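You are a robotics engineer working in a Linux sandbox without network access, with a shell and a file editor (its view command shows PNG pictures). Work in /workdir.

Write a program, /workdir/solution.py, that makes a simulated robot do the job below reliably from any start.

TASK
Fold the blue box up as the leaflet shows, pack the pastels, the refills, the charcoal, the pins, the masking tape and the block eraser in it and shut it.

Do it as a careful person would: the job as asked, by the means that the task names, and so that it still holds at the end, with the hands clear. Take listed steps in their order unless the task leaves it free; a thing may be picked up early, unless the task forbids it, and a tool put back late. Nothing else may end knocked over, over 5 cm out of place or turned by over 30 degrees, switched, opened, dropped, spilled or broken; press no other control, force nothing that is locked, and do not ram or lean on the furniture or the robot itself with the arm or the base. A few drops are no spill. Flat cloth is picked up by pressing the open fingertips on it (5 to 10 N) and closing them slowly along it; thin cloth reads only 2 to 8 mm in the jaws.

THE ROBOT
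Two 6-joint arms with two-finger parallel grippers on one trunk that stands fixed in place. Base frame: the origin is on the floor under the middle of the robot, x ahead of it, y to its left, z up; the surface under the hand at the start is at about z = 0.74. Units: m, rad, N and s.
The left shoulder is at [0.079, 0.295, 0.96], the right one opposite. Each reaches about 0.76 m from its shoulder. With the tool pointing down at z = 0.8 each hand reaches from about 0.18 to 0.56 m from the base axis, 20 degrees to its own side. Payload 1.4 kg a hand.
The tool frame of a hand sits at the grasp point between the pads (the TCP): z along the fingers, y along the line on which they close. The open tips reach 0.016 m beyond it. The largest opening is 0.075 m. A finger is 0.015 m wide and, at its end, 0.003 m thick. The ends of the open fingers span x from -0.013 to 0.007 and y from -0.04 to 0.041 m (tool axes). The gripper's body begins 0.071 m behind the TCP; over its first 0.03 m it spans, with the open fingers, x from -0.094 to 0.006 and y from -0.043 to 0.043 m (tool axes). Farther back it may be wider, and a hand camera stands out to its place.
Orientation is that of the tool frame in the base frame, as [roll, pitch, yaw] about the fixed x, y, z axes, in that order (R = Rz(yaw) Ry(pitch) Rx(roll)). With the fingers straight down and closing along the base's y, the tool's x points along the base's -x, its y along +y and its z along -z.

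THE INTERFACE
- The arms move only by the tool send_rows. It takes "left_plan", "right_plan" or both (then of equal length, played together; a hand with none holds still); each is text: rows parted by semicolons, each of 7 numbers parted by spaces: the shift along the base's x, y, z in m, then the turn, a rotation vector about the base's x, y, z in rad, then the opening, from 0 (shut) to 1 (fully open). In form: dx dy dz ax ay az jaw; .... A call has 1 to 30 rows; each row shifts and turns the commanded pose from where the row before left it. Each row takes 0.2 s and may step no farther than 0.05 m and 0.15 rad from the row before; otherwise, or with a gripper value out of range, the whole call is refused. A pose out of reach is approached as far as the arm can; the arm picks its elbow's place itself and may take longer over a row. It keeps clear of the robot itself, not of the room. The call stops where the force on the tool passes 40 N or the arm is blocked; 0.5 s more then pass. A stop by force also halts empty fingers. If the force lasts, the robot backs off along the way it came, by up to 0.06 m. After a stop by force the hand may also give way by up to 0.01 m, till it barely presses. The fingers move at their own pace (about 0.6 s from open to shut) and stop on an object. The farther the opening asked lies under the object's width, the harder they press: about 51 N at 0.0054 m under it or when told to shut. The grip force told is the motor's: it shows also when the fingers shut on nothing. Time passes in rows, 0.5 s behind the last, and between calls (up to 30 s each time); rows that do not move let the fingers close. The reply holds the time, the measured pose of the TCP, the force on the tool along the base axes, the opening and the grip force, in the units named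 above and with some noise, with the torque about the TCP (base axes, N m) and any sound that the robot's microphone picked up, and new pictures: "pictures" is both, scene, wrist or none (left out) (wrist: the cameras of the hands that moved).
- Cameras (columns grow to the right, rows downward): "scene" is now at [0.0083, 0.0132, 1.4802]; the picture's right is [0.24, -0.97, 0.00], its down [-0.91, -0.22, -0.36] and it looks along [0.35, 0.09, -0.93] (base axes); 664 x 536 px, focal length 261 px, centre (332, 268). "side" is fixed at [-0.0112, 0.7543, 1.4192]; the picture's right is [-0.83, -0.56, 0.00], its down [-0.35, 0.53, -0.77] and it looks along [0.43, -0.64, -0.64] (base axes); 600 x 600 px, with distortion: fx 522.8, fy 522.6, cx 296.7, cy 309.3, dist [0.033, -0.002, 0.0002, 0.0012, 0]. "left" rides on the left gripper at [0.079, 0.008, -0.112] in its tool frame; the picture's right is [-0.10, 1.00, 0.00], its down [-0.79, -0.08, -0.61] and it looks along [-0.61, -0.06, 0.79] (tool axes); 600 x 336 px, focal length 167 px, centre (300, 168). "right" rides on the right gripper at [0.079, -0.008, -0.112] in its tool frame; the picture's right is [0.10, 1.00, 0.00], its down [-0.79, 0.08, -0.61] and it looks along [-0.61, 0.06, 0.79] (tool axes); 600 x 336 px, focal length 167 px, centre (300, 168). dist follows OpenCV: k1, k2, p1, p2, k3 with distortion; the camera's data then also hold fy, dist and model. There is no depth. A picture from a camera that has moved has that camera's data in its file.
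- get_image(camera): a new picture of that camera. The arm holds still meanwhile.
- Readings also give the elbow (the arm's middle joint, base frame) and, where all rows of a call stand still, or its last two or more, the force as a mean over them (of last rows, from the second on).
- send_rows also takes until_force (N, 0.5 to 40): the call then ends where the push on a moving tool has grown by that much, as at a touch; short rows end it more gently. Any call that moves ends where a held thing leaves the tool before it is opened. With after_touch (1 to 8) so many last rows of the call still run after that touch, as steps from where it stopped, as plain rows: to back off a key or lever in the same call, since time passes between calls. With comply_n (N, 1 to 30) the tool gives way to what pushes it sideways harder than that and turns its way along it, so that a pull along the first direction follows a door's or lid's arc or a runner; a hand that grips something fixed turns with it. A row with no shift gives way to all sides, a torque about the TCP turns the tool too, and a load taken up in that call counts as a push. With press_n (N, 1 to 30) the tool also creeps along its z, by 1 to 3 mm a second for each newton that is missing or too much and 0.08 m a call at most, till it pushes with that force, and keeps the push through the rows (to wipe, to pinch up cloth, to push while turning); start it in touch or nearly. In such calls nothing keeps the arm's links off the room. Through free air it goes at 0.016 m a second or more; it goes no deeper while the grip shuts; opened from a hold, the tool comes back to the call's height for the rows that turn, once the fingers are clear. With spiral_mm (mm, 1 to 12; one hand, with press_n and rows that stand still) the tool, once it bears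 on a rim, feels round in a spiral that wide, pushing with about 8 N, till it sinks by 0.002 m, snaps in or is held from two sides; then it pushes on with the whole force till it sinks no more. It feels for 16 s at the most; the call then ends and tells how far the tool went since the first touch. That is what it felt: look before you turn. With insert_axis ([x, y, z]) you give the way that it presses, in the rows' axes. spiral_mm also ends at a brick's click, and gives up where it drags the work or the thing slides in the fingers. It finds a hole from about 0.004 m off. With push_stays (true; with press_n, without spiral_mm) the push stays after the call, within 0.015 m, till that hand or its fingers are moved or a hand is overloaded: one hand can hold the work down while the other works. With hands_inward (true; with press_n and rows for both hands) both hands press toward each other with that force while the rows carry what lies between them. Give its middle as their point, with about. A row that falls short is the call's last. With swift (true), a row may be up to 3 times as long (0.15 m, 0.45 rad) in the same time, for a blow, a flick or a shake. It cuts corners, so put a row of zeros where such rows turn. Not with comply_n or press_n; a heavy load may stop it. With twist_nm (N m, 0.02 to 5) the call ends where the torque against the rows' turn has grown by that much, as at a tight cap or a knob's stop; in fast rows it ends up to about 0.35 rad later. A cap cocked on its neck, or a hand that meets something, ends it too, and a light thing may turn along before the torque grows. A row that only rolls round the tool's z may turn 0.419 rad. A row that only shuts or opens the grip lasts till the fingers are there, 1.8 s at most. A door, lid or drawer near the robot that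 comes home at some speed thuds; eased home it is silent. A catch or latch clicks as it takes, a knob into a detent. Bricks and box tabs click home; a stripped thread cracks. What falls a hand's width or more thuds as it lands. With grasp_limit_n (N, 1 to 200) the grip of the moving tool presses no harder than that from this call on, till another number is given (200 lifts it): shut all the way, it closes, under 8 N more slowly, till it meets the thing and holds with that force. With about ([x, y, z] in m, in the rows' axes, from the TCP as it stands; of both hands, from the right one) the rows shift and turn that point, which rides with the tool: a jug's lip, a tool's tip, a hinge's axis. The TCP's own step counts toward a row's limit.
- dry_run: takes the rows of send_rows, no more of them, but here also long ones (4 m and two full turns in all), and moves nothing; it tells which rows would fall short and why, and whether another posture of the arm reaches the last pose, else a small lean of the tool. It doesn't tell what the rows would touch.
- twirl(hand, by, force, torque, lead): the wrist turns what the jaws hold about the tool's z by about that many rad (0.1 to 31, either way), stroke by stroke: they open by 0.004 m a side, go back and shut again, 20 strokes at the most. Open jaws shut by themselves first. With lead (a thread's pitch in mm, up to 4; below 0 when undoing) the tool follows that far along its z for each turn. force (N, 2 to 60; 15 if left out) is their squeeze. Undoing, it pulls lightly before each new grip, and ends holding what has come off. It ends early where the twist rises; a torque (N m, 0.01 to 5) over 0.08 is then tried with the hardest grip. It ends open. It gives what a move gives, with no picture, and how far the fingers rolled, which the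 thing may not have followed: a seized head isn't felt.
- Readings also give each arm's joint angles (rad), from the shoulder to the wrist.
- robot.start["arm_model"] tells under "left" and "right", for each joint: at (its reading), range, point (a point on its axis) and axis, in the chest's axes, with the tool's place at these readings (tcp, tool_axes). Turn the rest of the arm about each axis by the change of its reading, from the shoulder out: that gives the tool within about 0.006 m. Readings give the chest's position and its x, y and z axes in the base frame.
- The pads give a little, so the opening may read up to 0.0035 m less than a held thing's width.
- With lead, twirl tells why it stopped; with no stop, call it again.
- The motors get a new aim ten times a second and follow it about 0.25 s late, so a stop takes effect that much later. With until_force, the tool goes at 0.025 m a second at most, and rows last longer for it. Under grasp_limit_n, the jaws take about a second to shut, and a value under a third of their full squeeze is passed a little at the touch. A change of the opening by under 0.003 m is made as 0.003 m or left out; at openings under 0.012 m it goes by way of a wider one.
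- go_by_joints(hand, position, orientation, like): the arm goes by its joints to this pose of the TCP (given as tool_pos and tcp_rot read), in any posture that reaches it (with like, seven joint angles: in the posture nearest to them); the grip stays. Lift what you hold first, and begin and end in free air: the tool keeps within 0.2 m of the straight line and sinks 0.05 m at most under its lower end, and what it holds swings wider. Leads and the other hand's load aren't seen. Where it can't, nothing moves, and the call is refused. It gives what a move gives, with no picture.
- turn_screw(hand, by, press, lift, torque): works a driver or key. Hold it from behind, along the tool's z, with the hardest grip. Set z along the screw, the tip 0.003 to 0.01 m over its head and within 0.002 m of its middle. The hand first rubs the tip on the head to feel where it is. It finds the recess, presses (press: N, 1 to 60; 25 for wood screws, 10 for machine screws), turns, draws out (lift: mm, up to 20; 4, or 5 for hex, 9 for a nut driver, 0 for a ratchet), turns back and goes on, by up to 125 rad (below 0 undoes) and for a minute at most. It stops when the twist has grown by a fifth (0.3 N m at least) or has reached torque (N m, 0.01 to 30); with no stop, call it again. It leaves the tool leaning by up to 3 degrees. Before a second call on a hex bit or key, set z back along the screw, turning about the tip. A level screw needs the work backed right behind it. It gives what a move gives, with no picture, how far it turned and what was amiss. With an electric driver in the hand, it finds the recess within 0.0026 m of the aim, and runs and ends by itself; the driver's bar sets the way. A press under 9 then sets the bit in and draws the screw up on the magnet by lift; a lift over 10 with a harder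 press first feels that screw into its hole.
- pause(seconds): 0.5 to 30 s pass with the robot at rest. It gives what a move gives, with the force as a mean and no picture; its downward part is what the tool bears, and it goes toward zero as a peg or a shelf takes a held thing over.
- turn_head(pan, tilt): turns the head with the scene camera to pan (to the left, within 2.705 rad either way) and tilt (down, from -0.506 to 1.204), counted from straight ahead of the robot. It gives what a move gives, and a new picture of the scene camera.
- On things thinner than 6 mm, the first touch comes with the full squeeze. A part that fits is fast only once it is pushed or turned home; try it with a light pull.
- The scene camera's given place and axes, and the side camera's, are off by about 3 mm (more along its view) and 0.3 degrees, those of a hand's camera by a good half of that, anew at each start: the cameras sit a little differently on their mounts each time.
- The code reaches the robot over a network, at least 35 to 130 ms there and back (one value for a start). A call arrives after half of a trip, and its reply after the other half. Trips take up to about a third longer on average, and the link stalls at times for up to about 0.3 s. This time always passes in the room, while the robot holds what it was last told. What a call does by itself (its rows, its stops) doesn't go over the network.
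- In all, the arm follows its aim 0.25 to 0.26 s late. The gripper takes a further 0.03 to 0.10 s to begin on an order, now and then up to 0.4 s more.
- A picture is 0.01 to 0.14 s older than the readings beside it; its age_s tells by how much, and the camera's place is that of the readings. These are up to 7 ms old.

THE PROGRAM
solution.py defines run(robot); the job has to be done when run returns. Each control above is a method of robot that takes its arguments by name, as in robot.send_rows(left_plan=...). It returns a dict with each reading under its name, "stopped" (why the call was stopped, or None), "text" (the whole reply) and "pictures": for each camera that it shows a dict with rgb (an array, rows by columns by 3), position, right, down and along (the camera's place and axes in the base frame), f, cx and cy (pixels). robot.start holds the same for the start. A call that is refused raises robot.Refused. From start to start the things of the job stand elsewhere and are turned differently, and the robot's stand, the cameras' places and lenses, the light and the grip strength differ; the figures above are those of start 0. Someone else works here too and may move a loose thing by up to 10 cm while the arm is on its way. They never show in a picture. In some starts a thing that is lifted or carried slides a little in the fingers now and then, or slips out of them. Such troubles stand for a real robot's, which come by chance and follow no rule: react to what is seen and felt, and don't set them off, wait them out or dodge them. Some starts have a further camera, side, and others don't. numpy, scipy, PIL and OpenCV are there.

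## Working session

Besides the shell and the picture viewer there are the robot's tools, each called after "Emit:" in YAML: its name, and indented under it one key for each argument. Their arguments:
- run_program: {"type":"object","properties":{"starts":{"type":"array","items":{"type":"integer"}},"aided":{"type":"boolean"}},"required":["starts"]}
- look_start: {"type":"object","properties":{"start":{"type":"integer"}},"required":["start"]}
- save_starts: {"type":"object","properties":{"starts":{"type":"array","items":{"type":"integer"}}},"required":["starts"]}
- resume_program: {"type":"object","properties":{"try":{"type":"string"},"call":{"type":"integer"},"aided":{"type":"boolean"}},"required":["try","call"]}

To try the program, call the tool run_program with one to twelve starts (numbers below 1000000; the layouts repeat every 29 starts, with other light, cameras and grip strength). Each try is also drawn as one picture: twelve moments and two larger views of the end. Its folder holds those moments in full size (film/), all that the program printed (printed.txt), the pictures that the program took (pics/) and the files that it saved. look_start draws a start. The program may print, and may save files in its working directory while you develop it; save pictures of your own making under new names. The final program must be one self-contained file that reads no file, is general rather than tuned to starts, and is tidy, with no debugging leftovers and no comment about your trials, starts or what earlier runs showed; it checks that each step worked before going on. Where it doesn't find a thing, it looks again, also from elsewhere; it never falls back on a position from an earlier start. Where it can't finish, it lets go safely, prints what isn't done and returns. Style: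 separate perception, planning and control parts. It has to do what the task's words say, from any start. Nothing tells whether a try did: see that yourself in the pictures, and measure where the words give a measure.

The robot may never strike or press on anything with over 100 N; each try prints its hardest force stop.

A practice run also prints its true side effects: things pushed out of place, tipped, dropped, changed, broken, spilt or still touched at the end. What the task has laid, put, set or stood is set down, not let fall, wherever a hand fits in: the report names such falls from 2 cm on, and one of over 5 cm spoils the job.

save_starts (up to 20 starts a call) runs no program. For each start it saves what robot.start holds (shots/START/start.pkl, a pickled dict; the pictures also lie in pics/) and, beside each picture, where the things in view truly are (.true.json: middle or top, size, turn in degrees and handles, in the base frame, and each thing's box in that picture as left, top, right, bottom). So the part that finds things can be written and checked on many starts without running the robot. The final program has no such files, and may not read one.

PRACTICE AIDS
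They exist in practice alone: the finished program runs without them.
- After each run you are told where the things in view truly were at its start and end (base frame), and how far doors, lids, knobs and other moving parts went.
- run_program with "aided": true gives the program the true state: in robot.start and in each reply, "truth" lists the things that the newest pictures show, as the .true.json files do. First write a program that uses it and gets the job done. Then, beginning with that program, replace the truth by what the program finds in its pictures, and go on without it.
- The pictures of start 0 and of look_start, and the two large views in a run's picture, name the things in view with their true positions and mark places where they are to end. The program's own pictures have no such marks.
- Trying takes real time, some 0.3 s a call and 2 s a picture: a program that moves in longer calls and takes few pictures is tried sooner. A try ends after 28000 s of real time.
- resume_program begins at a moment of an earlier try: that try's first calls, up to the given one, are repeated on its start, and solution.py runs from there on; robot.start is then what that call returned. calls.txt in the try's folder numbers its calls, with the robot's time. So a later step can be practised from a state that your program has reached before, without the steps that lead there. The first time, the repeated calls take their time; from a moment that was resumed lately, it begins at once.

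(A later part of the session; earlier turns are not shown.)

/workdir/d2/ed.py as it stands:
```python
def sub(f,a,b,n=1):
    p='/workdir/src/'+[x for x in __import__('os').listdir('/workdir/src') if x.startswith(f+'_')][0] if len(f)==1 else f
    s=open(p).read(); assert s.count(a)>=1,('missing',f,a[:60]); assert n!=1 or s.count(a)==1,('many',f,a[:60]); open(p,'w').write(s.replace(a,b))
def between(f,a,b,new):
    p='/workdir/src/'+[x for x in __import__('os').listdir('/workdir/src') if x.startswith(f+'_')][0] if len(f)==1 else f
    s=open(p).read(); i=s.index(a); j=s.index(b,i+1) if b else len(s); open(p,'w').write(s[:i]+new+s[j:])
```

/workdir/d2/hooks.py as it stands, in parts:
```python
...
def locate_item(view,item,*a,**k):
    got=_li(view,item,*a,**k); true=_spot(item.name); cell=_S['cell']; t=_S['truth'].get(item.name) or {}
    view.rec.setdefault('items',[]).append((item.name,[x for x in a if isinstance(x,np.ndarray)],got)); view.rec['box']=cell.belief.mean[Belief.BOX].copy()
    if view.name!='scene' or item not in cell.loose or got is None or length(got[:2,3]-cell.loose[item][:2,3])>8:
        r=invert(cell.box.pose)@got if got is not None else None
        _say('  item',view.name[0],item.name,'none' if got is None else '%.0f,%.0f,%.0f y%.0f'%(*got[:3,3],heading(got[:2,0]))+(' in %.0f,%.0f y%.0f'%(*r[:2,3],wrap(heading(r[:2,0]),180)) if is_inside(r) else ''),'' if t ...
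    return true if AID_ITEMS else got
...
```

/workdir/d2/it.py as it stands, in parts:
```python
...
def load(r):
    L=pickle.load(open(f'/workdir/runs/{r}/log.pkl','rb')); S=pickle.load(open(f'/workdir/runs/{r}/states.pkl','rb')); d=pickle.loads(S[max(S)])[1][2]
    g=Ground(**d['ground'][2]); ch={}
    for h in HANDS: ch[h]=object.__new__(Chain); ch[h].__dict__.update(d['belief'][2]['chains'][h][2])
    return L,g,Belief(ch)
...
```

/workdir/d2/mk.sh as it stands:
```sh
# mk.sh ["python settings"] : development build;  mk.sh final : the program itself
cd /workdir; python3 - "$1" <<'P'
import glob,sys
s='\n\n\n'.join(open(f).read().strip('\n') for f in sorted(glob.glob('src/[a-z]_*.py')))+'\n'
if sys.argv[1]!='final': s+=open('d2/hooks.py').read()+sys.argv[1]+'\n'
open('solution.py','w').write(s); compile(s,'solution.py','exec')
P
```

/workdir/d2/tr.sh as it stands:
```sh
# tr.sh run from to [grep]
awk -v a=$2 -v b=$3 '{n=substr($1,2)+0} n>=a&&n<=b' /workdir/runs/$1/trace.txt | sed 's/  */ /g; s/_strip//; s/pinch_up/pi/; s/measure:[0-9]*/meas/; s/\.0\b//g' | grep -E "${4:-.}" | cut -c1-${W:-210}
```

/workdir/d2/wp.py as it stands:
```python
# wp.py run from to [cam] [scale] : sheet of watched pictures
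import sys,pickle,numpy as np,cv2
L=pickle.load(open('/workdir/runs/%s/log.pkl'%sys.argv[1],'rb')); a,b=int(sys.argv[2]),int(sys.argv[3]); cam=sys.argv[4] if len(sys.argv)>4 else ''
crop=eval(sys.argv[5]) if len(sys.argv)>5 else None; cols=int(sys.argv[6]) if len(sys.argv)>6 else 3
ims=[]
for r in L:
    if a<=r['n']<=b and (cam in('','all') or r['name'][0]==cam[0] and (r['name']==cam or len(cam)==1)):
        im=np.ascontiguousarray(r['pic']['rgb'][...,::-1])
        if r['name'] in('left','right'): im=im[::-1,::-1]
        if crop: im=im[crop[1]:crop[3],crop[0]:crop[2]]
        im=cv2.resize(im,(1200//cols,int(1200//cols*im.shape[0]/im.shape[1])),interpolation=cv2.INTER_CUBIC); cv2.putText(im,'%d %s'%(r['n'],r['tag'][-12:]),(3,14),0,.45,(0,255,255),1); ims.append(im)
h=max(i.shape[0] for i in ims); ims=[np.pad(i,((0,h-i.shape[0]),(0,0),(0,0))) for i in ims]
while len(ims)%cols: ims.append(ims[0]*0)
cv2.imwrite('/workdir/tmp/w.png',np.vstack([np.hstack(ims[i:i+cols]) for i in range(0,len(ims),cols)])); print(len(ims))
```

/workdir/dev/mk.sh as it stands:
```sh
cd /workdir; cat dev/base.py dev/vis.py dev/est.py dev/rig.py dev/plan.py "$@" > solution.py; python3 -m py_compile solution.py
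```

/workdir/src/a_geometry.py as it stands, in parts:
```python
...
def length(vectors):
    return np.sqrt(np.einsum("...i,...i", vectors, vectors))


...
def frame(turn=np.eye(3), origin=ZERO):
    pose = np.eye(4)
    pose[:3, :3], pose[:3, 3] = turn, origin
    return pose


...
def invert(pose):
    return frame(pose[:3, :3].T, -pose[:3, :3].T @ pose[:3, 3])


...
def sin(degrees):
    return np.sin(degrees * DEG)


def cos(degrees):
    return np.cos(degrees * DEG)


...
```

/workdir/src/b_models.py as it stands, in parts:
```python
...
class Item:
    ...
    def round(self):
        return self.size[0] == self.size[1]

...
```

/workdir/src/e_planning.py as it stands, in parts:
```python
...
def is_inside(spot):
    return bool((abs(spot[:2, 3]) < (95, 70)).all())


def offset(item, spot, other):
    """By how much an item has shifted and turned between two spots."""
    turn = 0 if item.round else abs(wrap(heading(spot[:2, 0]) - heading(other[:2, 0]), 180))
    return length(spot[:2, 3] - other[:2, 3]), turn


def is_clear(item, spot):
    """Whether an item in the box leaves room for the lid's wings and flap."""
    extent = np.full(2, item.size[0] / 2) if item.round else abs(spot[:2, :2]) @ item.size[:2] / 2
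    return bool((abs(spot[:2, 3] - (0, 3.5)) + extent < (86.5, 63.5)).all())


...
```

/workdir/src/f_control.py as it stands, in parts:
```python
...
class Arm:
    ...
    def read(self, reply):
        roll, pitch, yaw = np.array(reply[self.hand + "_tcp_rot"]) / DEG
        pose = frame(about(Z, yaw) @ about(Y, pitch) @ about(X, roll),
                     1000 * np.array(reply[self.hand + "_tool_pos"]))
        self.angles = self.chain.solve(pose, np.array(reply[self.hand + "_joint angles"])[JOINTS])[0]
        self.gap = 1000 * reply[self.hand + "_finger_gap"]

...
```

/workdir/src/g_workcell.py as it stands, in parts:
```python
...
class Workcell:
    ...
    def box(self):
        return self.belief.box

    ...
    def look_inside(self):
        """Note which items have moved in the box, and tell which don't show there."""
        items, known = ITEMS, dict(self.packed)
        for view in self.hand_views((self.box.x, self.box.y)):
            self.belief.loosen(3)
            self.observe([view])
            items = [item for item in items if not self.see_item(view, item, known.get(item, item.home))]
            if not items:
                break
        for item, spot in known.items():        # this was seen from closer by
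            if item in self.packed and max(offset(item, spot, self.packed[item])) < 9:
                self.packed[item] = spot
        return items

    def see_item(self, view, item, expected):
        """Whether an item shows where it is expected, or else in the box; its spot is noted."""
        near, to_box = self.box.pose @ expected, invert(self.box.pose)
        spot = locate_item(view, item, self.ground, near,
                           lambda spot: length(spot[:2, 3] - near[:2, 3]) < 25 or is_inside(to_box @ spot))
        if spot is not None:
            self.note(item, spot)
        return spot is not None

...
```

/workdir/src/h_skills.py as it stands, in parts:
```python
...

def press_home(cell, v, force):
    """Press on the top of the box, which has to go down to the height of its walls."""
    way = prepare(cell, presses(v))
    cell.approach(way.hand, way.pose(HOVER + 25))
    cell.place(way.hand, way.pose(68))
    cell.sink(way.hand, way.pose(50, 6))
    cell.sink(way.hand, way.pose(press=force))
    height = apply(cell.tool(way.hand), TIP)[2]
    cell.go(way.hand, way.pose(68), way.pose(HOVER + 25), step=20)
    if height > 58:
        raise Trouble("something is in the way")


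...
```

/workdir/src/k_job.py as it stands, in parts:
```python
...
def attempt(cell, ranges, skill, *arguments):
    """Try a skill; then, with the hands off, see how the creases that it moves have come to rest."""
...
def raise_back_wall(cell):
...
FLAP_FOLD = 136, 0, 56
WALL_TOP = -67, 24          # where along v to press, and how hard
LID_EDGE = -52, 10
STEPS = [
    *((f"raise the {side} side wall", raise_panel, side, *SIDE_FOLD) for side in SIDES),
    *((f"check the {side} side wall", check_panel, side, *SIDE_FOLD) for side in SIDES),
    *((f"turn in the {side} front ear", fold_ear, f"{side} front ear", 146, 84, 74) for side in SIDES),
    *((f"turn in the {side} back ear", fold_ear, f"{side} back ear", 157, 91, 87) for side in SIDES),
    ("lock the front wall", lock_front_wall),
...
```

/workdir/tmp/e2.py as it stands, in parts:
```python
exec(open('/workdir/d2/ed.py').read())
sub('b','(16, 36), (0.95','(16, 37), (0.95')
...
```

Emit:
resume_program:
  try: "124_start189"
  call: 612
  aided: true

```text
start 189: the program ran to its end; ended at 1537 s after 124 calls; force stops 0; side effects: none; picture: runs/127_start189/film.png
truly, at the start (base frame, m): blue box middle [0.461, -0.035, 0.741], turned 5.0 degrees; pastels middle [0.296, 0.383, 0.753], turned -89.0 degrees; blue box inside top [0.461, -0.033, 0.743], turned 5.0 degrees; refills middle [0.513, -0.318, 0.753], turned -76.0 degrees; charcoal middle [0.381, 0.378, 0.753], turned -99.0 degrees; pins middle [0.597, -0.304, 0.753], turned -86.0 degrees; masking tape middle [0.466, 0.373, 0.754], turned -90.0 degrees; block eraser middle [0.681, -0.289, 0.753], turned -77.0 degrees; felt pad middle [0.381, 0.378, 0.742], turned -93.0 degrees; blue box lid flap middle [0.435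, 0.242, 0.741], turned to 0.0 degrees (shut 90.0, open 0.0); square button middle [0.58, -0.485, 0.748], turned -90.0 degrees; rocker button middle [0.58, -0.43, 0.748], turned -90.0 degrees; blue box left front ear middle [0.351, -0.145, 0.741], turned to -0.0 degrees (shut 90.0, open 0.0); handset back shell middle [0.553, -0.64, 0.75], turned -90.0 degrees; blue box left lid wing middle [0.334, 0.147, 0.741], turned to 0.0 degrees (shut 90.0, open 0.0); blue box inner wall middle [0.476, -0.185, 0.741], turned to 0.0 degrees (shut 90.0, open 0.0)
truly, at the end (base frame, m): blue box middle [0.375, -0.091, 0.741], turned 0.0 degrees; pastels middle [0.329, -0.065, 0.751], turned -1.0 degrees; blue box inside top [0.375, -0.09, 0.743], turned 0.0 degrees; refills middle [0.418, -0.109, 0.751], turned -1.0 degrees; charcoal middle [0.335, -0.119, 0.751], turned 0.0 degrees; pins middle [0.439, -0.071, 0.751], turned -115.0 degrees; masking tape middle [0.391, -0.051, 0.752], turned -90.0 degrees; block eraser middle [0.414, -0.143, 0.751], turned 1.0 degrees; felt pad middle [0.381, 0.378, 0.742], turned -93.0 degrees; blue box left front ear middle [0.308, -0.162, 0.765], turned to 89.6 degrees (shut 90.0, open 0.0); blue box wall top middle [0.375, -0.163, 0.789], turned to 83.5 degrees (shut 90.0, open 0.0); blue box front wall middle [0.375, -0.166, 0.765], turned to 89.4 degrees (shut 90.0, open 0.0); blue box lid flap middle [0.375, -0.154, 0.779], turned to 89.5 degrees (shut 90.0, open 0.0); blue box inner wall middle [0.375, -0.159, 0.766], turned to 95.5 degrees (shut 90.0, open 0.0); rocker button middle [0.58, -0.43, 0.748], turned -90.0 degrees; square button middle [0.58, -0.485, 0.748], turned -90.0 degrees
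truly, parts that move: blue box lid flap turns from 90 (shut) to 0 (open) degrees: 0 at the start, 0 to 144.2 on the way, 89.5 at the end; blue box left front ear turns from 90 (shut) to 0 (open) degrees: -0 at the start, -22.1 to 145.9 on the way, 89.6 at the end; blue box left lid wing turns from 90 (shut) to 0 (open) degrees: 0 at the start, 0 to 152.9 on the way, 88.3 at the end; blue box inner wall turns from 90 (shut) to 0 (open) degrees: 0 at the start, -0.1 to 112.5 on the way, 95.5 at the end; blue box lid turns from 90 (shut) to 0 (open) degrees: 0 at the start, -0.2 to 89.6 on the way, 89.1 at the end; blue box front wall turns from 90 (shut) to 0 (open) degrees: -0 at the start, -0.3 to 90.5 on the way, 89.4 at the end; blue box wall top turns from 90 (shut) to 0 (open) degrees: -0 at the start, -0.9 to 90 on the way, 83.5 at the end; blue box back wall turns from 90 (shut) to 0 (open) degrees: -0 at the start, -0.8 to 90.6 on the way, 86.6 at the end
| 21@612 <l:90 <l:79 tu:89 li:13,1 pu:36,2 | 22@667 cl:94/87,92 pr:85 pr:92 | END@735 t=1537 cpu=14
```

```bash
cd /workdir; W=170 bash d2/tr.sh 124_start189 500 612 'item|=>|TROU|STEP|Stow'; W=170 bash d2/tr.sh 127_start189 612 740 'sink|=>|TROU|STEP|Ear|Lid|Press'; python3 - <<'E'
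import pickle,numpy as np
for r in ('124_start189','127_start189'):
  last=None
  for e in pickle.load(open(f'/workdir/runs/{r}/log.pkl','rb')):
    t=e['truth']; b=t.get('blue box'); x=t.get('block eraser')
    if b and x and e['n']>560:
        a=np.radians(b['yaw']); d=(np.array(x['centre'])-b['centre'])*1e3; p=(round(d[0]*np.cos(a)+d[1]*np.sin(a)),round(-d[0]*np.sin(a)+d[1]*np.cos(a)))
        if p!=last: print(r,e['n'],e['tag'],p,x['yaw']-b['yaw'])
        last=p
E
```

```text
#502 item l pastels 319,-48,742 y-2 in -44,26 y-0 true 323,-51,742 y-2 t0
#502 => @485 stow pastels +2+0 y0
#502 STEP 13 pack the refills
#505 Stow room 20 hand=right cost=0 turn=0 tilt=0 grasp 0 t0 r0 s22 
#507 item r refills 512,-315,745 y-76 true 513,-318,745 y-76 t0
#510 item r refills 511,-313,745 y-76 true 513,-318,745 y-76 t0
#521 item r refills 407,-93,742 y-4 in 43,-16 y-2 true 411,-97,743 y-2 t0
#521 => @505 stow refills +1+0 y2
#521 STEP 14 pack the charcoal
#524 Stow room 20 hand=left cost=0 turn=0 tilt=0 grasp 0 t0 r0 s22 
#526 item l charcoal 375,383,745 y-98 true 381,378,745 y-99 t0
#528 item l charcoal 376,383,745 y-98 true 381,378,745 y-99 t0
#541 item l charcoal 327,-103,742 y2 in -36,-28 y4 true 328,-105,743 y-2 t0
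#541 => @524 stow charcoal +6-1 y4
#541 STEP 15 pack the pins
#544 Stow room 20 hand=right cost=11 turn=330 tilt=20 grasp 0 t20 r0 s22 
#546 item r pins 594,-300,745 y0 true 597,-304,744 y-86 t0
#548 item r pins 595,-298,745 y0 true 597,-304,744 y-86 t0
#559 item r pins 430,-56,742 y0 in 64,22 y1 true 433,-59,742 y-117 t0
#559 => @544 stow pins +0-2 y0
#559 STEP 16 pack the masking tape
#562 Stow room 20 hand=left cost=1 turn=0 tilt=0 grasp 0 t0 r0 s22 
#564 item l masking tape 459,378,745 y0 true 466,373,745 y-90 t0
#566 item l masking tape 459,379,745 y0 true 466,373,745 y-90 t0
#579 item l masking tape 383,-34,742 y0 in 18,41 y2 true 386,-38,743 y-91 t0
#579 => @562 stow masking tape +0-1 y0
#579 STEP 17 pack the block eraser
#582 Stow room 20 hand=right cost=18 turn=90 tilt=10 grasp 90 t35 r-8 s22 
#584 item r block eraser 679,-285,745 y-80 true 681,-289,745 y-77 t0
#588 item r block eraser 676,-284,745 y-82 true 681,-289,745 y-77 t0
#599 item r block eraser 403,-122,742 y0 in 40,-48 y1 true 407,-130,743 y-1 t0
#599 => @582 stow block eraser -2-5 y1
#599 STEP 18 check the near lid wing
#602 => @599 <lambda> () box 364,-73,-1 (err -5.8,4.6,0.7) nw=90/89
#602 STEP 19 check the far lid wing
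#604 => @602 <lambda> () box 365,-73,-2 (err -5,4.7,0.5) fw=88/87
#604 STEP 20 check the contents
#606 item l pastels 320,-50,742 y0 in -46,26 y1 true 324,-51,742 y-2 t0
#606 item l refills 408,-95,742 y-4 in 43,-18 y-3 true 412,-97,743 y-2 t0
#606 item l charcoal 405,-129,742 y-2 in 40,-52 y-1 true 329,-105,743 y-2 t0
#606 item l pins 429,-57,742 y0 in 63,21 y1 true 433,-58,742 y-117 t0
#606 item l masking tape 382,-35,742 y0 in 16,42 y1 true 386,-37,743 y-91 t0
#606 item l block eraser 405,-130,742 y0 in 40,-52 y1 true 407,-130,743 y-1 t0
#606 TROUBLE Trouble no hand gets at the charcoal
#610 item s charcoal 326,-101,742 y-2 in -39,-25 y-1 true 329,-105,743 y-2 t0
#612 item l pastels 319,-49,742 y0 in -45,26 y1 true 324,-51,742 y-2 t0
#612 item l refills 408,-94,742 y-4 in 44,-17 y-3 true 412,-97,743 y-2 t0
#612 item l charcoal 324,-102,742 y-2 in -39,-27 y-1 true 329,-105,743 y-2 t0
#612 item l pins 428,-55,742 y0 in 64,22 y1 true 433,-58,742 y-117 t0
#612 item l masking tape 382,-34,742 y0 in 17,42 y1 true 386,-37,743 y-91 t0
#612 item l block eraser 404,-128,742 y0 in 41,-51 y1 true 407,-130,743 y-1 t0
#612 STEP 21 raise the back wall
#612 STEP 21 raise the back wall
#614 => @612 <lambda> () box 364,-76,-2 (err -6.4,1.9,0.4) !nfe=84/90 nbe=90/90
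#617 => @614 <lambda> () box 366,-76,-1 (err -3.9,2,0.7) fbe=79/80
#617 EarTurn far back ear room 20 hand=left cost=0 first=79 peak=104 
#628 => @617 turn_ear ('far back ear', 104) box 370,-77,-1 (err -3.4,2.5,0.4) fbe=89/89
#628 LidLift room 20 hand=left cost=0 tilt=25 
#647 => @628 lift_lid () box 367,-78,1 (err -4.5,4,-0.3) bac=13/14 lid=1/-0
#647 LidPush room 20 hand=left cost=0 tilt=25 
#667 => @647 push_lid_up () box 367,-81,1 (err -4.7,3.7,0.5) bac=36/38 lid=2/0
#667 STEP 22 shut the lid
#667 LidClose room 20 hand=left cost=0 tilt=0 
#697 => @667 close_lid () box 369,-86,-0 (err -6.1,6.1,-0.1) !top=97/84 bac=94/87 lid=92/89 !nfe=82/90 !nbe=84/89
#697 Press room 20 hand=right cost=0 tilt=0 
#708 sink press_home:2706 tip -1,-53,54.5 F 16 G 42 g 0 top=83.5 inn=95.5 lid=88.1
#714 sink press_home:2707 tip -1,-55,53.7 F 20 G 42 g 0 top=83.5 inn=95.5 lid=86
#718 => @697 press_home (-52, 10) box 373,-90,-0 (err -2.6,1.8,-0.3) !top=97/84 !inn=90/96 lid=85/85
#718 Press room 20 hand=right cost=0 tilt=0 
#729 sink press_home:2706 tip -1,-67,52.5 F 19 G 44 g 0 top=83.5 inn=95.5 lid=89.5
#731 sink press_home:2707 tip -5,-69,46.7 F 32 G 45 g 0 top=83.5 inn=95.5 lid=89.6
#735 => @718 press_home (-67, 24) box 373,-90,-0 (err -1.7,1.5,-0.3) !top=98/84 !inn=90/96 lid=92/89 !nfe=84/90
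124_start189 562 head_views:2369 (319, -200) -75.0
124_start189 594 stow:2800 (38, -50) 4.0
124_start189 599 stow:2807 (39, -51) 1.0
124_start189 640 push_lid_up:2713 (39, -50) 1.0
124_start189 650 measure:2402 (39, -51) 1.0
124_start189 721 measure:2402 (40, -51) 2.0
124_start189 729 push_lid_up:2713 (40, -50) 2.0
124_start189 738 measure:2402 (39, -50) 2.0
124_start189 746 push_lid_up:2713 (38, -52) 1.0
124_start189 755 measure:2402 (38, -51) 1.0
127_start189 614 measure:2417 (39, -51) 1.0
127_start189 628 measure:2417 (40, -51) 2.0
127_start189 636 lift_lid:2725 (39, -51) 1.0
127_start189 657 push_lid_up:2737 (39, -50) 2.0
127_start189 667 measure:2417 (39, -51) 1.0
127_start189 676 close_lid:2747 (39, -50) 2.0
127_start189 685 close_lid:2755 (39, -51) 1.0
127_start189 718 measure:2417 (38, -51) 1.0
127_start189 735 measure:2417 (39, -52) 1.0
```

```bash
cd /workdir; cat > tmp/t7.py <<'E'
import pickle,glob,re,numpy as np,collections
E=collections.defaultdict(list); V=collections.defaultdict(list)
def rel(p,x,y,yaw):
    a=np.radians(yaw); d=np.array(p[:2])-(x,y); return np.array([d[0]*np.cos(a)+d[1]*np.sin(a),-d[0]*np.sin(a)+d[1]*np.cos(a)])
for r in sorted(glob.glob('/workdir/runs/124_*')+glob.glob('/workdir/runs/11[0-7]_*')):
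    try: L=pickle.load(open(r+'/log.pkl','rb'))
    except Exception: continue
    got={}
    for e in L:
        b=e['truth'].get('blue box')
        for name,_,g in e.get('items',[]):
            t=e['truth'].get(name)
            if g is None or not t or not b or e['name']=='scene': continue
            tr=rel(np.array(t['centre'])*1e3,b['centre'][0]*1e3,b['centre'][1]*1e3,b['yaw']); me=rel(g[:2,3],*e['box'][:3])
            if abs(tr).max()>90 or abs(me-tr).max()>12: continue
            k='close' if e['tag'].startswith('stow') else 'over' if e['tag'].startswith('hand_v') else None
            if k: got[name,k]=me-tr; got[name,'t']=tr
    for (name,k),v in got.items():
        E[name,k].append(v)
        if k=='close' and (name,'over') in got: E[name,'mean'].append((v+got[name,'over'])/2)
for k in sorted(E): a=np.array(E[k]); print(k,len(a),a.mean(0).round(1),a.std(0).round(1),a.min(0).round(),a.max(0).round())
E
python3 tmp/t7.py; grep -h "sink press_home" runs/124*/trace.txt runs/117*/trace.txt runs/126*/trace.txt | awk '{split($5,a,","); if (a[2]>-60) printf "%s(F%s) ", a[3],$7}'
```

```text
('block eraser', 'close') 17 [0.2 3.4] [0.9 1.7] [-1.  1.] [2. 7.]
('block eraser', 'mean') 17 [1.  0.6] [0.8 1.4] [-1. -2.] [2. 4.]
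('block eraser', 'over') 17 [ 1.8 -2.3] [1.1 2. ] [-1. -5.] [3. 2.]
('block eraser', 't') 17 [ 42.5 -43.8] [1.5 3. ] [ 39. -51.] [ 45. -38.]
('charcoal', 'close') 17 [ 3.4 -0.4] [1.  0.8] [ 2. -2.] [5. 1.]
('charcoal', 'mean') 17 [ 1.8 -0.2] [0.8 0.9] [ 0. -2.] [3. 1.]
('charcoal', 'over') 17 [ 0.2 -0. ] [1.  1.5] [-2. -3.] [2. 2.]
('charcoal', 't') 17 [-39.9 -27.4] [4.5 1.6] [-47. -31.] [-29. -24.]
('masking tape', 'close') 17 [2.4 0.1] [2.4 0.8] [-1. -2.] [8. 1.]
('masking tape', 'mean') 17 [2.2 0.1] [2.1 0.8] [ 0. -1.] [8. 2.]
('masking tape', 'over') 17 [1.9 0. ] [1.8 1.2] [ 0. -2.] [7. 2.]
('masking tape', 't') 17 [16.3 38.3] [2.1 3.3] [14. 33.] [21. 42.]
('pastels', 'close') 18 [2.8 0.3] [1.9 0.6] [-4. -1.] [4. 1.]
('pastels', 'mean') 16 [ 2.1 -0.2] [1.4 0.8] [-2. -2.] [4. 1.]
('pastels', 'over') 16 [ 1.5 -0.6] [1.1 1.4] [-0. -4.] [3. 1.]
('pastels', 't') 18 [-45.7  25.3] [2.1 1.2] [-50.  23.] [-42.  27.]
('pins', 'close') 17 [1.7 0.6] [1.2 0.8] [-1. -1.] [3. 2.]
('pins', 'mean') 17 [1.4 0.2] [1.  0.9] [-1. -2.] [3. 2.]
('pins', 'over') 17 [ 1.  -0.3] [1.1 1.3] [-2. -3.] [3. 2.]
('pins', 't') 17 [59.6 24.2] [3.6 1.4] [55. 22.] [66. 27.]
('refills', 'close') 17 [1.7 1. ] [1.1 0.6] [-0. -0.] [4. 2.]
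('refills', 'mean') 17 [1.6 0.4] [0.7 0.8] [ 0. -1.] [3. 2.]
('refills', 'over') 17 [ 1.5 -0.2] [0.8 1.4] [-1. -4.] [3. 2.]
('refills', 't') 17 [ 42.2 -16.4] [1.5 2.6] [ 40. -18.] [45. -6.]
46.9(F3) 42.8(F5) 47.3(F3) 43.9(F4) 47.3(F3) 43.0(F4) 47.2(F2) 42.9(F4) 47.6(F3) 43.3(F5) 46.1(F4) 42.1(F8) 46.7(F4) 42.7(F8) 46.9(F3) 42.2(F3) 48.8(F2) 43.7(F3) 47.9(F3) 43.3(F5) 27.7(F2) 45.8(F4) 42.5(F11) 47.5(F3) 43.1(F4) 46.6(F2) 42.8(F4) 47.0(F3) 42.8(F4) 48.6(F3) 43.2(F4) 
```

```bash
cd /workdir; cat > tmp/e3.py <<'E'
exec(open('/workdir/d2/ed.py').read())
sub('g','''        for item, spot in known.items():        # this was seen from closer by
            if item in self.packed and max(offset(item, spot, self.packed[item])) < 9:
                self.packed[item] = spot
''','''        for item, spot in known.items():        # the truth lies between two sightings that agree
            if item in self.packed and max(offset(item, spot, self.packed[item])) < 9:
                self.packed[item] = frame(spot[:3, :3], (spot + self.packed[item])[:3, 3] / 2)
''')
sub('g','''        near, to_box = self.box.pose @ expected, invert(self.box.pose)
        spot = locate_item(view, item, self.ground, near,
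                           lambda spot: length(spot[:2, 3] - near[:2, 3]) < 25 or is_inside(to_box @ spot))
''','''        def credible(spot):
            spot = invert(self.box.pose) @ spot
            return offset(item, spot, expected)[0] < 25 or is_inside(spot) and all(
                offset(item, spot, taken)[0] > 12 for other, taken in self.packed.items() if other != item)

        spot = locate_item(view, item, self.ground, self.box.pose @ expected, credible)
''')
sub('e','(0, 3.5)) + extent < (86.5, 63.5)','(0, 4)) + extent < (86.5, 63)')
sub('h','''def press_home(cell, v, force):
    """Press on the top of the box, which has to go down to the height of its walls."""''','''def press_home(cell, v, force, highest):
    """Press on the top of the box, which has to go down to the height of its walls."""''')
sub('h','if height > 58:','if height > highest:')
sub('k','''WALL_TOP = -67, 24          # where along v to press, and how hard
LID_EDGE = -52, 10''','''WALL_TOP = -67, 24, 58      # where along v to press, how hard, and how high the fingers may stay
LID_EDGE = -52, 10, 51''')
E
python3 tmp/e3.py; cat > tmp/x1.py <<'E'
RESUME=[('124_start189',604,20),('124_start184',684,21)]
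if 1:
    _r=run
    def run(robot):
        global raise_back_wall
        STEPS[21]=(STEPS[21][0],lambda c:(attempt(c,{"back": (0, 60, 6), "lid": (0, 40, 8)},lambda c:None) if not c.box.angles['back']<9 else 0,raise_back_wall(c))[1])
        _r(robot)
E
bash d2/mk.sh "$(cat tmp/x1.py)"; python3 -c "import solution" && echo ok;  python3 -c "
import pickle; print(sorted(pickle.load(open('runs/124_start189/states.pkl','rb')))[-22:], sorted(pickle.load(open('runs/124_start184/states.pkl','rb')))[-12:])"
```

```text
ok
[502, 505, 521, 524, 541, 544, 559, 562, 579, 582, 599, 602, 604, 606, 612, 631, 650, 668, 686, 704, 721, 738] [640, 656, 659, 661, 663, 684, 703, 722, 740, 758, 776, 794]
```

Emit:
resume_program:
  try: "124_start189"
  call: 604
  aided: true

```text
start 189: the program ran to its end; ended at 1523 s after 125 calls; force stops 0; side effects: none; picture: runs/128_start189/film.png
truly, at the start (base frame, m): blue box middle [0.461, -0.035, 0.741], turned 5.0 degrees; pastels middle [0.296, 0.383, 0.753], turned -89.0 degrees; blue box inside top [0.461, -0.033, 0.743], turned 5.0 degrees; refills middle [0.513, -0.318, 0.753], turned -76.0 degrees; charcoal middle [0.381, 0.378, 0.753], turned -99.0 degrees; pins middle [0.597, -0.304, 0.753], turned -86.0 degrees; masking tape middle [0.466, 0.373, 0.754], turned -90.0 degrees; block eraser middle [0.681, -0.289, 0.753], turned -77.0 degrees; felt pad middle [0.381, 0.378, 0.742], turned -93.0 degrees; blue box lid flap middle [0.435, 0.242, 0.741], turned to 0.0 degrees (shut 90.0, open 0.0); square button middle [0.58, -0.485, 0.748], turned -90.0 degrees; rocker button middle [0.58, -0.43, 0.748], turned -90.0 degrees; blue box left front ear middle [0.351, -0.145, 0.741], turned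 to -0.0 degrees (shut 90.0, open 0.0); handset back shell middle [0.553, -0.64, 0.75], turned -90.0 degrees; blue box left lid wing middle [0.334, 0.147, 0.741], turned to 0.0 degrees (shut 90.0, open 0.0); blue box inner wall middle [0.476, -0.185, 0.741], turned to 0.0 degrees (shut 90.0, open 0.0)
truly, at the end (base frame, m): blue box middle [0.372, -0.088, 0.741], turned -2.0 degrees; pastels middle [0.326, -0.062, 0.751], turned -3.0 degrees; blue box inside top [0.372, -0.086, 0.743], turned -2.0 degrees; refills middle [0.414, -0.108, 0.751], turned -2.0 degrees; charcoal middle [0.33, -0.114, 0.751], turned -1.0 degrees; pins middle [0.436, -0.068, 0.751], turned -117.0 degrees; masking tape middle [0.389, -0.047, 0.752], turned -92.0 degrees; block eraser middle [0.414, -0.133, 0.751], turned -1.0 degrees; felt pad middle [0.381, 0.378, 0.742], turned -93.0 degrees; blue box wall top middle [0.37, -0.159, 0.789], turned to 90.5 degrees (shut 90.0, open 0.0); blue box left front ear middle [0.302, -0.156, 0.765], turned to 89.6 degrees (shut 90.0, open 0.0); blue box front wall middle [0.369, -0.162, 0.765], turned to 89.4 degrees (shut 90.0, open 0.0); blue box inner wall middle [0.37, -0.155, 0.765], turned to 88.7 degrees (shut 90.0, open 0.0); blue box lid flap middle [0.37, -0.15, 0.77], turned to 87.0 degrees (shut 90.0, open 0.0); blue box right front ear middle [0.437, -0.161, 0.765], turned to 89.6 degrees (shut 90.0, open 0.0); rocker button middle [0.58, -0.43, 0.748], turned -90.0 degrees
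truly, parts that move: blue box lid flap turns from 90 (shut) to 0 (open) degrees: 0 at the start, 0 to 144.2 on the way, 87 at the end; blue box left front ear turns from 90 (shut) to 0 (open) degrees: -0 at the start, -22.1 to 145.9 on the way, 89.6 at the end; blue box left lid wing turns from 90 (shut) to 0 (open) degrees: 0 at the start, 0 to 152.9 on the way, 88.5 at the end; blue box inner wall turns from 90 (shut) to 0 (open) degrees: 0 at the start, -0.1 to 112.5 on the way, 88.7 at the end; blue box lid turns from 90 (shut) to 0 (open) degrees: 0 at the start, -0.4 to 93.8 on the way, 92.5 at the end; blue box front wall turns from 90 (shut) to 0 (open) degrees: -0 at the start, -0.3 to 90.5 on the way, 89.4 at the end; blue box wall top turns from 90 (shut) to 0 (open) degrees: -0 at the start, -0.9 to 91.8 on the way, 90.5 at the end; blue box back wall turns from 90 (shut) to 0 (open) degrees: -0 at the start, -0.8 to 90.6 on the way, 87.3 at the end
| 20@604 blo:+2+2 y1 | 21@627 <l:90 <l:79 tu:90 li:14,0 pu:37,3 | 22@678 cl:93,87/93 pr:87/94 pr:93 | END@728 t=1523 cpu=36
```

Emit:
resume_program:
  try: "124_start184"
  call: 684
  aided: true

```text
start 184: the program ran to its end; ended at 2008 s after 247 calls; force stops 1, the hardest at 44 N; side effects: none; picture: runs/129_start184/film.png
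truly, at the start (base frame, m): blue box middle [0.499, -0.008, 0.741], turned 2.0 degrees; pastels middle [0.362, 0.369, 0.753], turned -64.0 degrees; blue box inside top [0.499, -0.006, 0.743], turned 2.0 degrees; refills middle [0.41, -0.303, 0.753], turned -89.0 degrees; charcoal middle [0.441, 0.4, 0.753], turned -74.0 degrees; pins middle [0.495, -0.307, 0.753], turned -99.0 degrees; masking tape middle [0.52, 0.431, 0.754], turned -65.0 degrees; block eraser middle [0.58, -0.311, 0.753], turned -90.0 degrees; blue box left lid wing middle [0.381, 0.181, 0.741], turned to 0.0 degrees (shut 90.0, open 0.0); blue box left back ear middle [0.375, 0.084, 0.741], turned to 0.0 degrees (shut 90.0, open 0.0); blue box lid middle [0.491, 0.182, 0.741], turned to 0.0 degrees (shut 90.0, open 0.0); blue box left side middle [0.379, -0.013, 0.741], turned to 0.0 degrees (shut 90.0, open 0.0); blue box lid flap middle [0.487, 0.27, 0.741], turned to 0.0 degrees (shut 90.0, open 0.0); blue box back wall middle [0.495, 0.09, 0.741], turned to -0.0 degrees (shut 90.0, open 0.0); cork pad middle [0.495, -0.307, 0.742], turned -93.0 degrees; felt pad middle [0.441, 0.4, 0.742], turned -68.0 degrees
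truly, at the end (base frame, m): blue box middle [0.358, -0.112, 0.741], turned -1.0 degrees; pastels middle [0.319, -0.08, 0.751], turned -1.0 degrees; blue box inside top [0.358, -0.11, 0.743], turned -1.0 degrees; refills middle [0.404, -0.126, 0.751], turned 0.0 degrees; charcoal middle [0.318, -0.135, 0.751], turned -1.0 degrees; pins middle [0.422, -0.08, 0.751], turned -128.0 degrees; masking tape middle [0.382, -0.063, 0.752], turned -65.0 degrees; block eraser middle [0.403, -0.156, 0.751], turned 6.0 degrees; felt pad middle [0.441, 0.4, 0.742], turned -68.0 degrees; blue box wall top middle [0.357, -0.183, 0.789], turned to 75.5 degrees (shut 90.0, open 0.0); blue box left front ear middle [0.29, -0.182, 0.766], turned to 89.6 degrees (shut 90.0, open 0.0); blue box front wall middle [0.357, -0.186, 0.765], turned to 89.6 degrees (shut 90.0, open 0.0); blue box inner wall middle [0.357, -0.179, 0.767], turned to 103.3 degrees (shut 90.0, open 0.0); cork pad middle [0.495, -0.315, 0.742], turned -90.0 degrees; blue box right front ear middle [0.425, -0.183, 0.765], turned to 89.6 degrees (shut 90.0, open 0.0); blue box left side middle [0.261, -0.111, 0.765], turned to 88.8 degrees (shut 90.0, open 0.0)
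truly, parts that move: blue box left lid wing turns from 90 (shut) to 0 (open) degrees: 0 at the start, 0 to 148.8 on the way, 86.5 at the end; blue box left back ear turns from 90 (shut) to 0 (open) degrees: 0 at the start, -23.7 to 156.7 on the way, 89.4 at the end; blue box lid turns from 90 (shut) to 0 (open) degrees: 0 at the start, -0.9 to 76.6 on the way, 30.3 at the end; blue box left side turns from 90 (shut) to 0 (open) degrees: 0 at the start, 0 to 146.3 on the way, 88.8 at the end; blue box lid flap turns from 90 (shut) to 0 (open) degrees: 0 at the start, 0 to 140.5 on the way, 64.7 at the end; blue box back wall turns from 90 (shut) to 0 (open) degrees: -0 at the start, -1.4 to 90.6 on the way, 36.9 at the end; blue box left front ear turns from 90 (shut) to 0 (open) degrees: -0 at the start, -23.3 to 143.5 on the way, 89.6 at the end; blue box front wall turns from 90 (shut) to 0 (open) degrees: -0 at the start, -0.2 to 90.5 on the way, 89.6 at the end
| 21@684 <l:5,11 <l:89 <l:79 tu:89 li:12,13 pu:36,17 | 22@746 cl:42/38,21/27 [Trouble the lid has met something] cl:36/39,32/28 cl:29/49,60/37 cl:60/41,8/34 cl:61/37,48/30 FAILED t=2008 cpu=70
```

```bash
cd /workdir; W=200 bash d2/tr.sh 129_start184 725 900 | head -60; python3 d2/wp.py 129_start184 740 800 all "(0,0,600,336)" 3
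```

```text
#727 see meas l 275/287 box 354,-88,-3 (err -3,0.6,0.4) bac=12/12 lid=13/14 s0.99 s0.99
#727 => @707 lift_lid () box 354,-88,-3 (err -3,0.6,0.4) bac=12/12 lid=13/14
#727 LidPush room 20 hand=left cost=0 tilt=25 
#730 see hold_front_wall:2718 r 206/211 box 355,-88,-3 (err -2.4,0.6,0.3) !top=90/80 !nfe=81/90 
#736 see push_lid_up:2740 l 59/63 box 354,-88,-3 (err -4.1,1.5,0.3) !top=90/80 !nfe=81/90 
#746 see meas l 248/254 box 355,-90,-2 (err -3.2,0.8,0.6) bac=36/37 lid=17/16 s0.99 s0.99
#746 => @727 push_lid_up () box 355,-90,-2 (err -3.2,0.8,0.6) bac=36/37 lid=17/16
#746 STEP 22 shut the lid
#746 LidClose room 20 hand=left cost=0 tilt=0 
#749 see hold_front_wall:2718 r 168/174 box 354,-91,-2 (err -3.6,0.2,0.6) !top=90/79 !nfe=82/90 
#754 see close_lid:2750 l 87/87 box 356,-91,-2 (err -1.4,0.4,0.8) !top=90/79 !inn=96/101 !nfe=82/90 
#763 see close_lid:2758 r 176/247 box 350,-87,-0 (err -1.9,4.3,-0.1) !top=90/78 lid=63/60 s0.66
#773 see meas r 70/114 box 347,-91,4 (err -5.2,30.7,0.8) !top=91/78 bac=38/49 lid=73/34 s0.32 s0.32
#776 see meas r+l 57/281 box 347,-91,4 (err 10.8,74.7,9.8) bac=90/66 lid=20/41 !fla=88/56 s0.05 s0.07
#779 see meas s 334/391 box 333,-165,-6 (err -3.2,1.1,-0) !top=91/78 bac=55 lid=27 !nfe=79/90 s0.83 s0.82
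#781 see meas r 221/246 box 336,-165,-6 (err 0.2,0.8,-0.2) bac=42/38 lid=21/27 s0.91 s0.90
#781 => @746 close_lid () box 336,-165,-6 (err 0.2,0.8,-0.2) bac=42/38 lid=21/27
#781 LidClose room 20 hand=left cost=0 tilt=0 
#783 see hold_front_wall:2718 r 182/189 box 334,-165,-6 (err -2.2,1.3,-0.1) !top=91/78 !nfe=81/90 
#788 see close_lid:2750 l 120/120 box 336,-167,-5 (err -0.5,-2.2,0.7) !top=91/78 !inn=96/102 !nfe=81/90 
#797 see close_lid:2758 r 201/247 box 333,-158,-5 (err -1.5,4.7,0.4) !top=93/78 lid=51/55 s0.74
#797 TROUBLE Trouble the lid has met something
#804 see meas r 123/163 box 332,-153,-2 (err -1.4,18.8,0.2) !top=93/78 bac=66 lid=26/34 !nfe=81/90 s0.88 s0.92
#807 see meas r+l 153/364 box 332,-153,-2 (err 10.6,29.8,-6.8) bac=95/75 lid=24/45 s0.31 s0.32
#810 see meas s 293/332 box 321,-184,5 (err -2,-2.2,0.7) !top=93/78 bac=50 lid=33 !nfe=80/90 s0.86 s0.82
#812 see meas r 253/275 box 322,-183,5 (err -0.7,-0.5,0.7) bac=36/39 lid=32/28 s0.98 s0.97
#812 => @781 close_lid () box 322,-183,5 (err -0.7,-0.5,0.7) bac=36/39 lid=32/28
#812 LidClose room 20 hand=left cost=0 tilt=0 -> 375,-75,0 by WallGrip
#814 see slide:2541 r 163/168 box 322,-183,5 (err -1.4,-1.2,1) !top=93/78 !nfe=79/90 
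#821 see slide:2549 r 199/205 box 371,-77,0 (err -5.2,-0.8,0.4) !top=93/76 !inn=97/102 !nfe=80/90 
#821 LidClose room 20 hand=left cost=0 tilt=0 
#823 see hold_front_wall:2718 r 156/165 box 374,-76,0 (err -2.3,-0.1,0.5) !top=93/76 !inn=97/102 !nfe=80/90 
#828 see close_lid:2750 l 120/120 box 376,-76,1 (err -1.3,0.1,0.5) !top=92/76 !inn=97/104 !nfe=79/90 
#837 see close_lid:2758 r 210/255 box 375,-69,1 (err -1.8,4.6,-0.4) !top=92/76 !inn=97/103 lid=65/60 !fla=61/55 s0.73
#846 see meas r 85/96 box 376,-89,3 (err -2.7,3.7,1) !top=92/76 !inn=97/103 bac=29/49 lid=60/37 !nfe=81/90 s0.78 s0.78
#846 => @812 close_lid () box 376,-89,3 (err -2.7,3.7,1) !top=92/76 !inn=97/103 bac=29/49 lid=60/37 !nfe=81/90
#846 LidClose room 20 hand=left cost=0 tilt=0 
#848 see hold_front_wall:2718 r 163/190 box 378,-94,2 (err -0.8,-1.5,0.3) !top=92/76 !inn=97/103 !nfe=82/90 
#854 see close_lid:2750 l 138/154 box 377,-97,2 (err -1.4,-3.5,-0.3) !top=92/76 !inn=97/104 !lid=42/36 !nfe=81/90 
#863 see close_lid:2758 r 180/248 box 370,-91,5 (err 0.3,3.2,-0.6) !top=92/77 lid=54/57 !fla=87/55 s0.50
#872 see meas r 72/114 box 374,-94,7 (err -5.9,30.4,0.4) !top=92/77 !inn=97/102 bac=43/50 lid=71/38 s0.39 s0.39
#875 see meas r+l 76/322 box 374,-94,7 (err -6.9,61.4,-6.6) bac=90/69 lid=24/46 !fla=88/58 s0.13 s0.20
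#878 see meas s 259/303 box 381,-156,13 (err -1.4,-1.2,0.2) !top=92/77 bac=53 lid=34 !nfe=80/90 s0.82 s0.74
#880 see meas r 248/328 box 382,-156,13 (err -0.2,-1.4,0.1) bac=37/39 lid=30/30 !fla=95/58 !fw=84/90 s0.65 s0.62
#883 see meas r+l 261/496 box 382,-156,13 (err 1.8,-0.4,-1.9) bac=60/41 lid=8/34 !fla=95/64 !fw=84/90 s0.42 s0.42
#883 => @846 close_lid () box 382,-156,13 (err 1.8,-0.4,-1.9) bac=60/41 lid=8/34 !fla=95/64 !fw=84/90
#883 LidClose room 20 hand=left cost=0 tilt=0 -> 375,-75,0 by WallGrip
#886 see slide:2541 r 164/172 box 381,-156,15 (err 0.9,-0.2,0.5) !top=92/77 !nfe=80/90 
#892 see slide:2549 r 185/194 box 370,-76,0 (err -3.2,1.2,0.4) !top=91/76 !inn=98/103 !nfe=80/90 
#892 LidClose room 20 hand=left cost=0 tilt=0 
#894 see hold_front_wall:2718 r 180/187 box 372,-75,0 (err -0.9,1.9,0.2) !top=91/76 !nfe=80/90 
#899 see close_lid:2750 l 112/119 box 373,-76,1 (err -0,-0.5,0.5) !top=91/76 !inn=98/104 !fla=95/66 !nfe=80/90 
12
```

View /workdir/tmp/w.png

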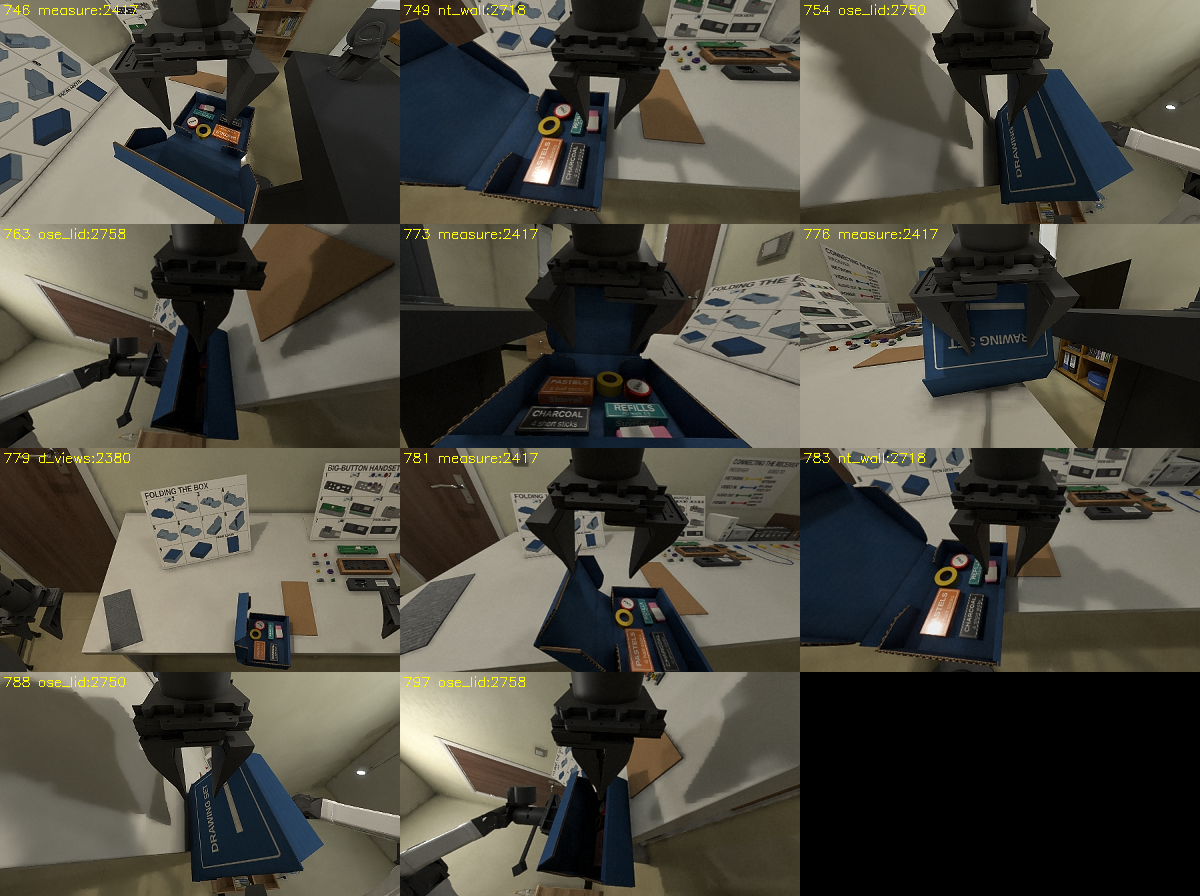

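```bash
cd /workdir; grep -h "see close_lid.* r " runs/12[4678]_*/trace.txt runs/117*/trace.txt | grep -o " lid=[0-9/]*" | tr '\n' ' '; echo; python3 - <<'E'
import pickle,numpy as np,cv2
ims=[]
for r,ns in (('129_start184',(749,763,773,797,837,863)),('128_start189',None),('126_start190',None)):
  for e in pickle.load(open(f'/workdir/runs/{r}/log.pkl','rb')):
    if ns and e['n'] in ns or not ns and e['tag'].startswith('close_lid') and e['name']=='right':
        print(r,e['n'],{k[9:]:v['now'] for k,v in e['truth'].items() if 'now' in v})
        if e['tag'].startswith('close_lid'): ims.append(cv2.resize(e['pic']['rgb'][::-1,::-1,::-1][100:,200:420].copy(),None,fx=1.8,fy=1.8,interpolation=cv2.INTER_CUBIC))
g=lambda a:(255*(a/255.)**0.6).astype(np.uint8)
cv2.imwrite('tmp/w.png',g(np.vstack([np.hstack(ims[:3]),np.hstack(ims[3:6])])))
E
```

```text
 lid=70/67  lid=69/65  lid=69/65  lid=71/65  lid=69/66  lid=69/65  lid=69/65  lid=69/65  lid=70/65  lid=68/65  lid=69/66  lid=68/64  lid=70/65  lid=69/66  lid=70/64  lid=70/66  lid=70/66 
129_start184 749 {'wall top': 79.4, 'inner wall': 99.5, 'front wall': 89.5, 'left front ear': 89.6, 'right front ear': 89.6, 'left side': 89.0, 'right side': 90.1, 'left back ear': 89.0}
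129_start184 763 {'back wall': 90.5, 'lid': 60.5, 'lid flap': 54.9, 'wall top': 78.4, 'right back ear': 90.1, 'left back ear': 90.1, 'front wall': 89.5, 'inner wall': 100.6}
129_start184 773 {'wall top': 78.4, 'lid': 34.1, 'inner wall': 100.6, 'back wall': 49.0, 'front wall': 89.5, 'left back ear': 90.1, 'right back ear': 89.3, 'right side': 90.0}
129_start184 797 {'back wall': 87.5, 'lid': 54.9, 'left back ear': 90.0, 'wall top': 77.7, 'front wall': 89.5, 'lid flap': 55.6, 'right back ear': 89.4, 'inner wall': 101.2}
129_start184 837 {'back wall': 90.5, 'lid': 60.5, 'left back ear': 90.0, 'lid flap': 54.8, 'wall top': 75.8, 'right back ear': 90.0, 'front wall': 89.6, 'inner wall': 103.0}
129_start184 863 {'back wall': 88.6, 'lid': 57.2, 'wall top': 76.7, 'left back ear': 90.6, 'lid flap': 54.8, 'right back ear': 89.5, 'front wall': 89.6, 'inner wall': 102.2}
128_start189 695 {'back wall': 90.5, 'lid': 64.9, 'lid flap': 59.9, 'wall top': 83.6, 'left back ear': 90.1, 'right back ear': 90.1, 'front wall': 89.4, 'inner wall': 95.5}
126_start190 653 {'back wall': 90.5, 'lid': 65.0, 'lid flap': 61.6, 'wall top': 86.9, 'left back ear': 90.1, 'right back ear': 90.0, 'front wall': 89.4, 'inner wall': 92.2}
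```

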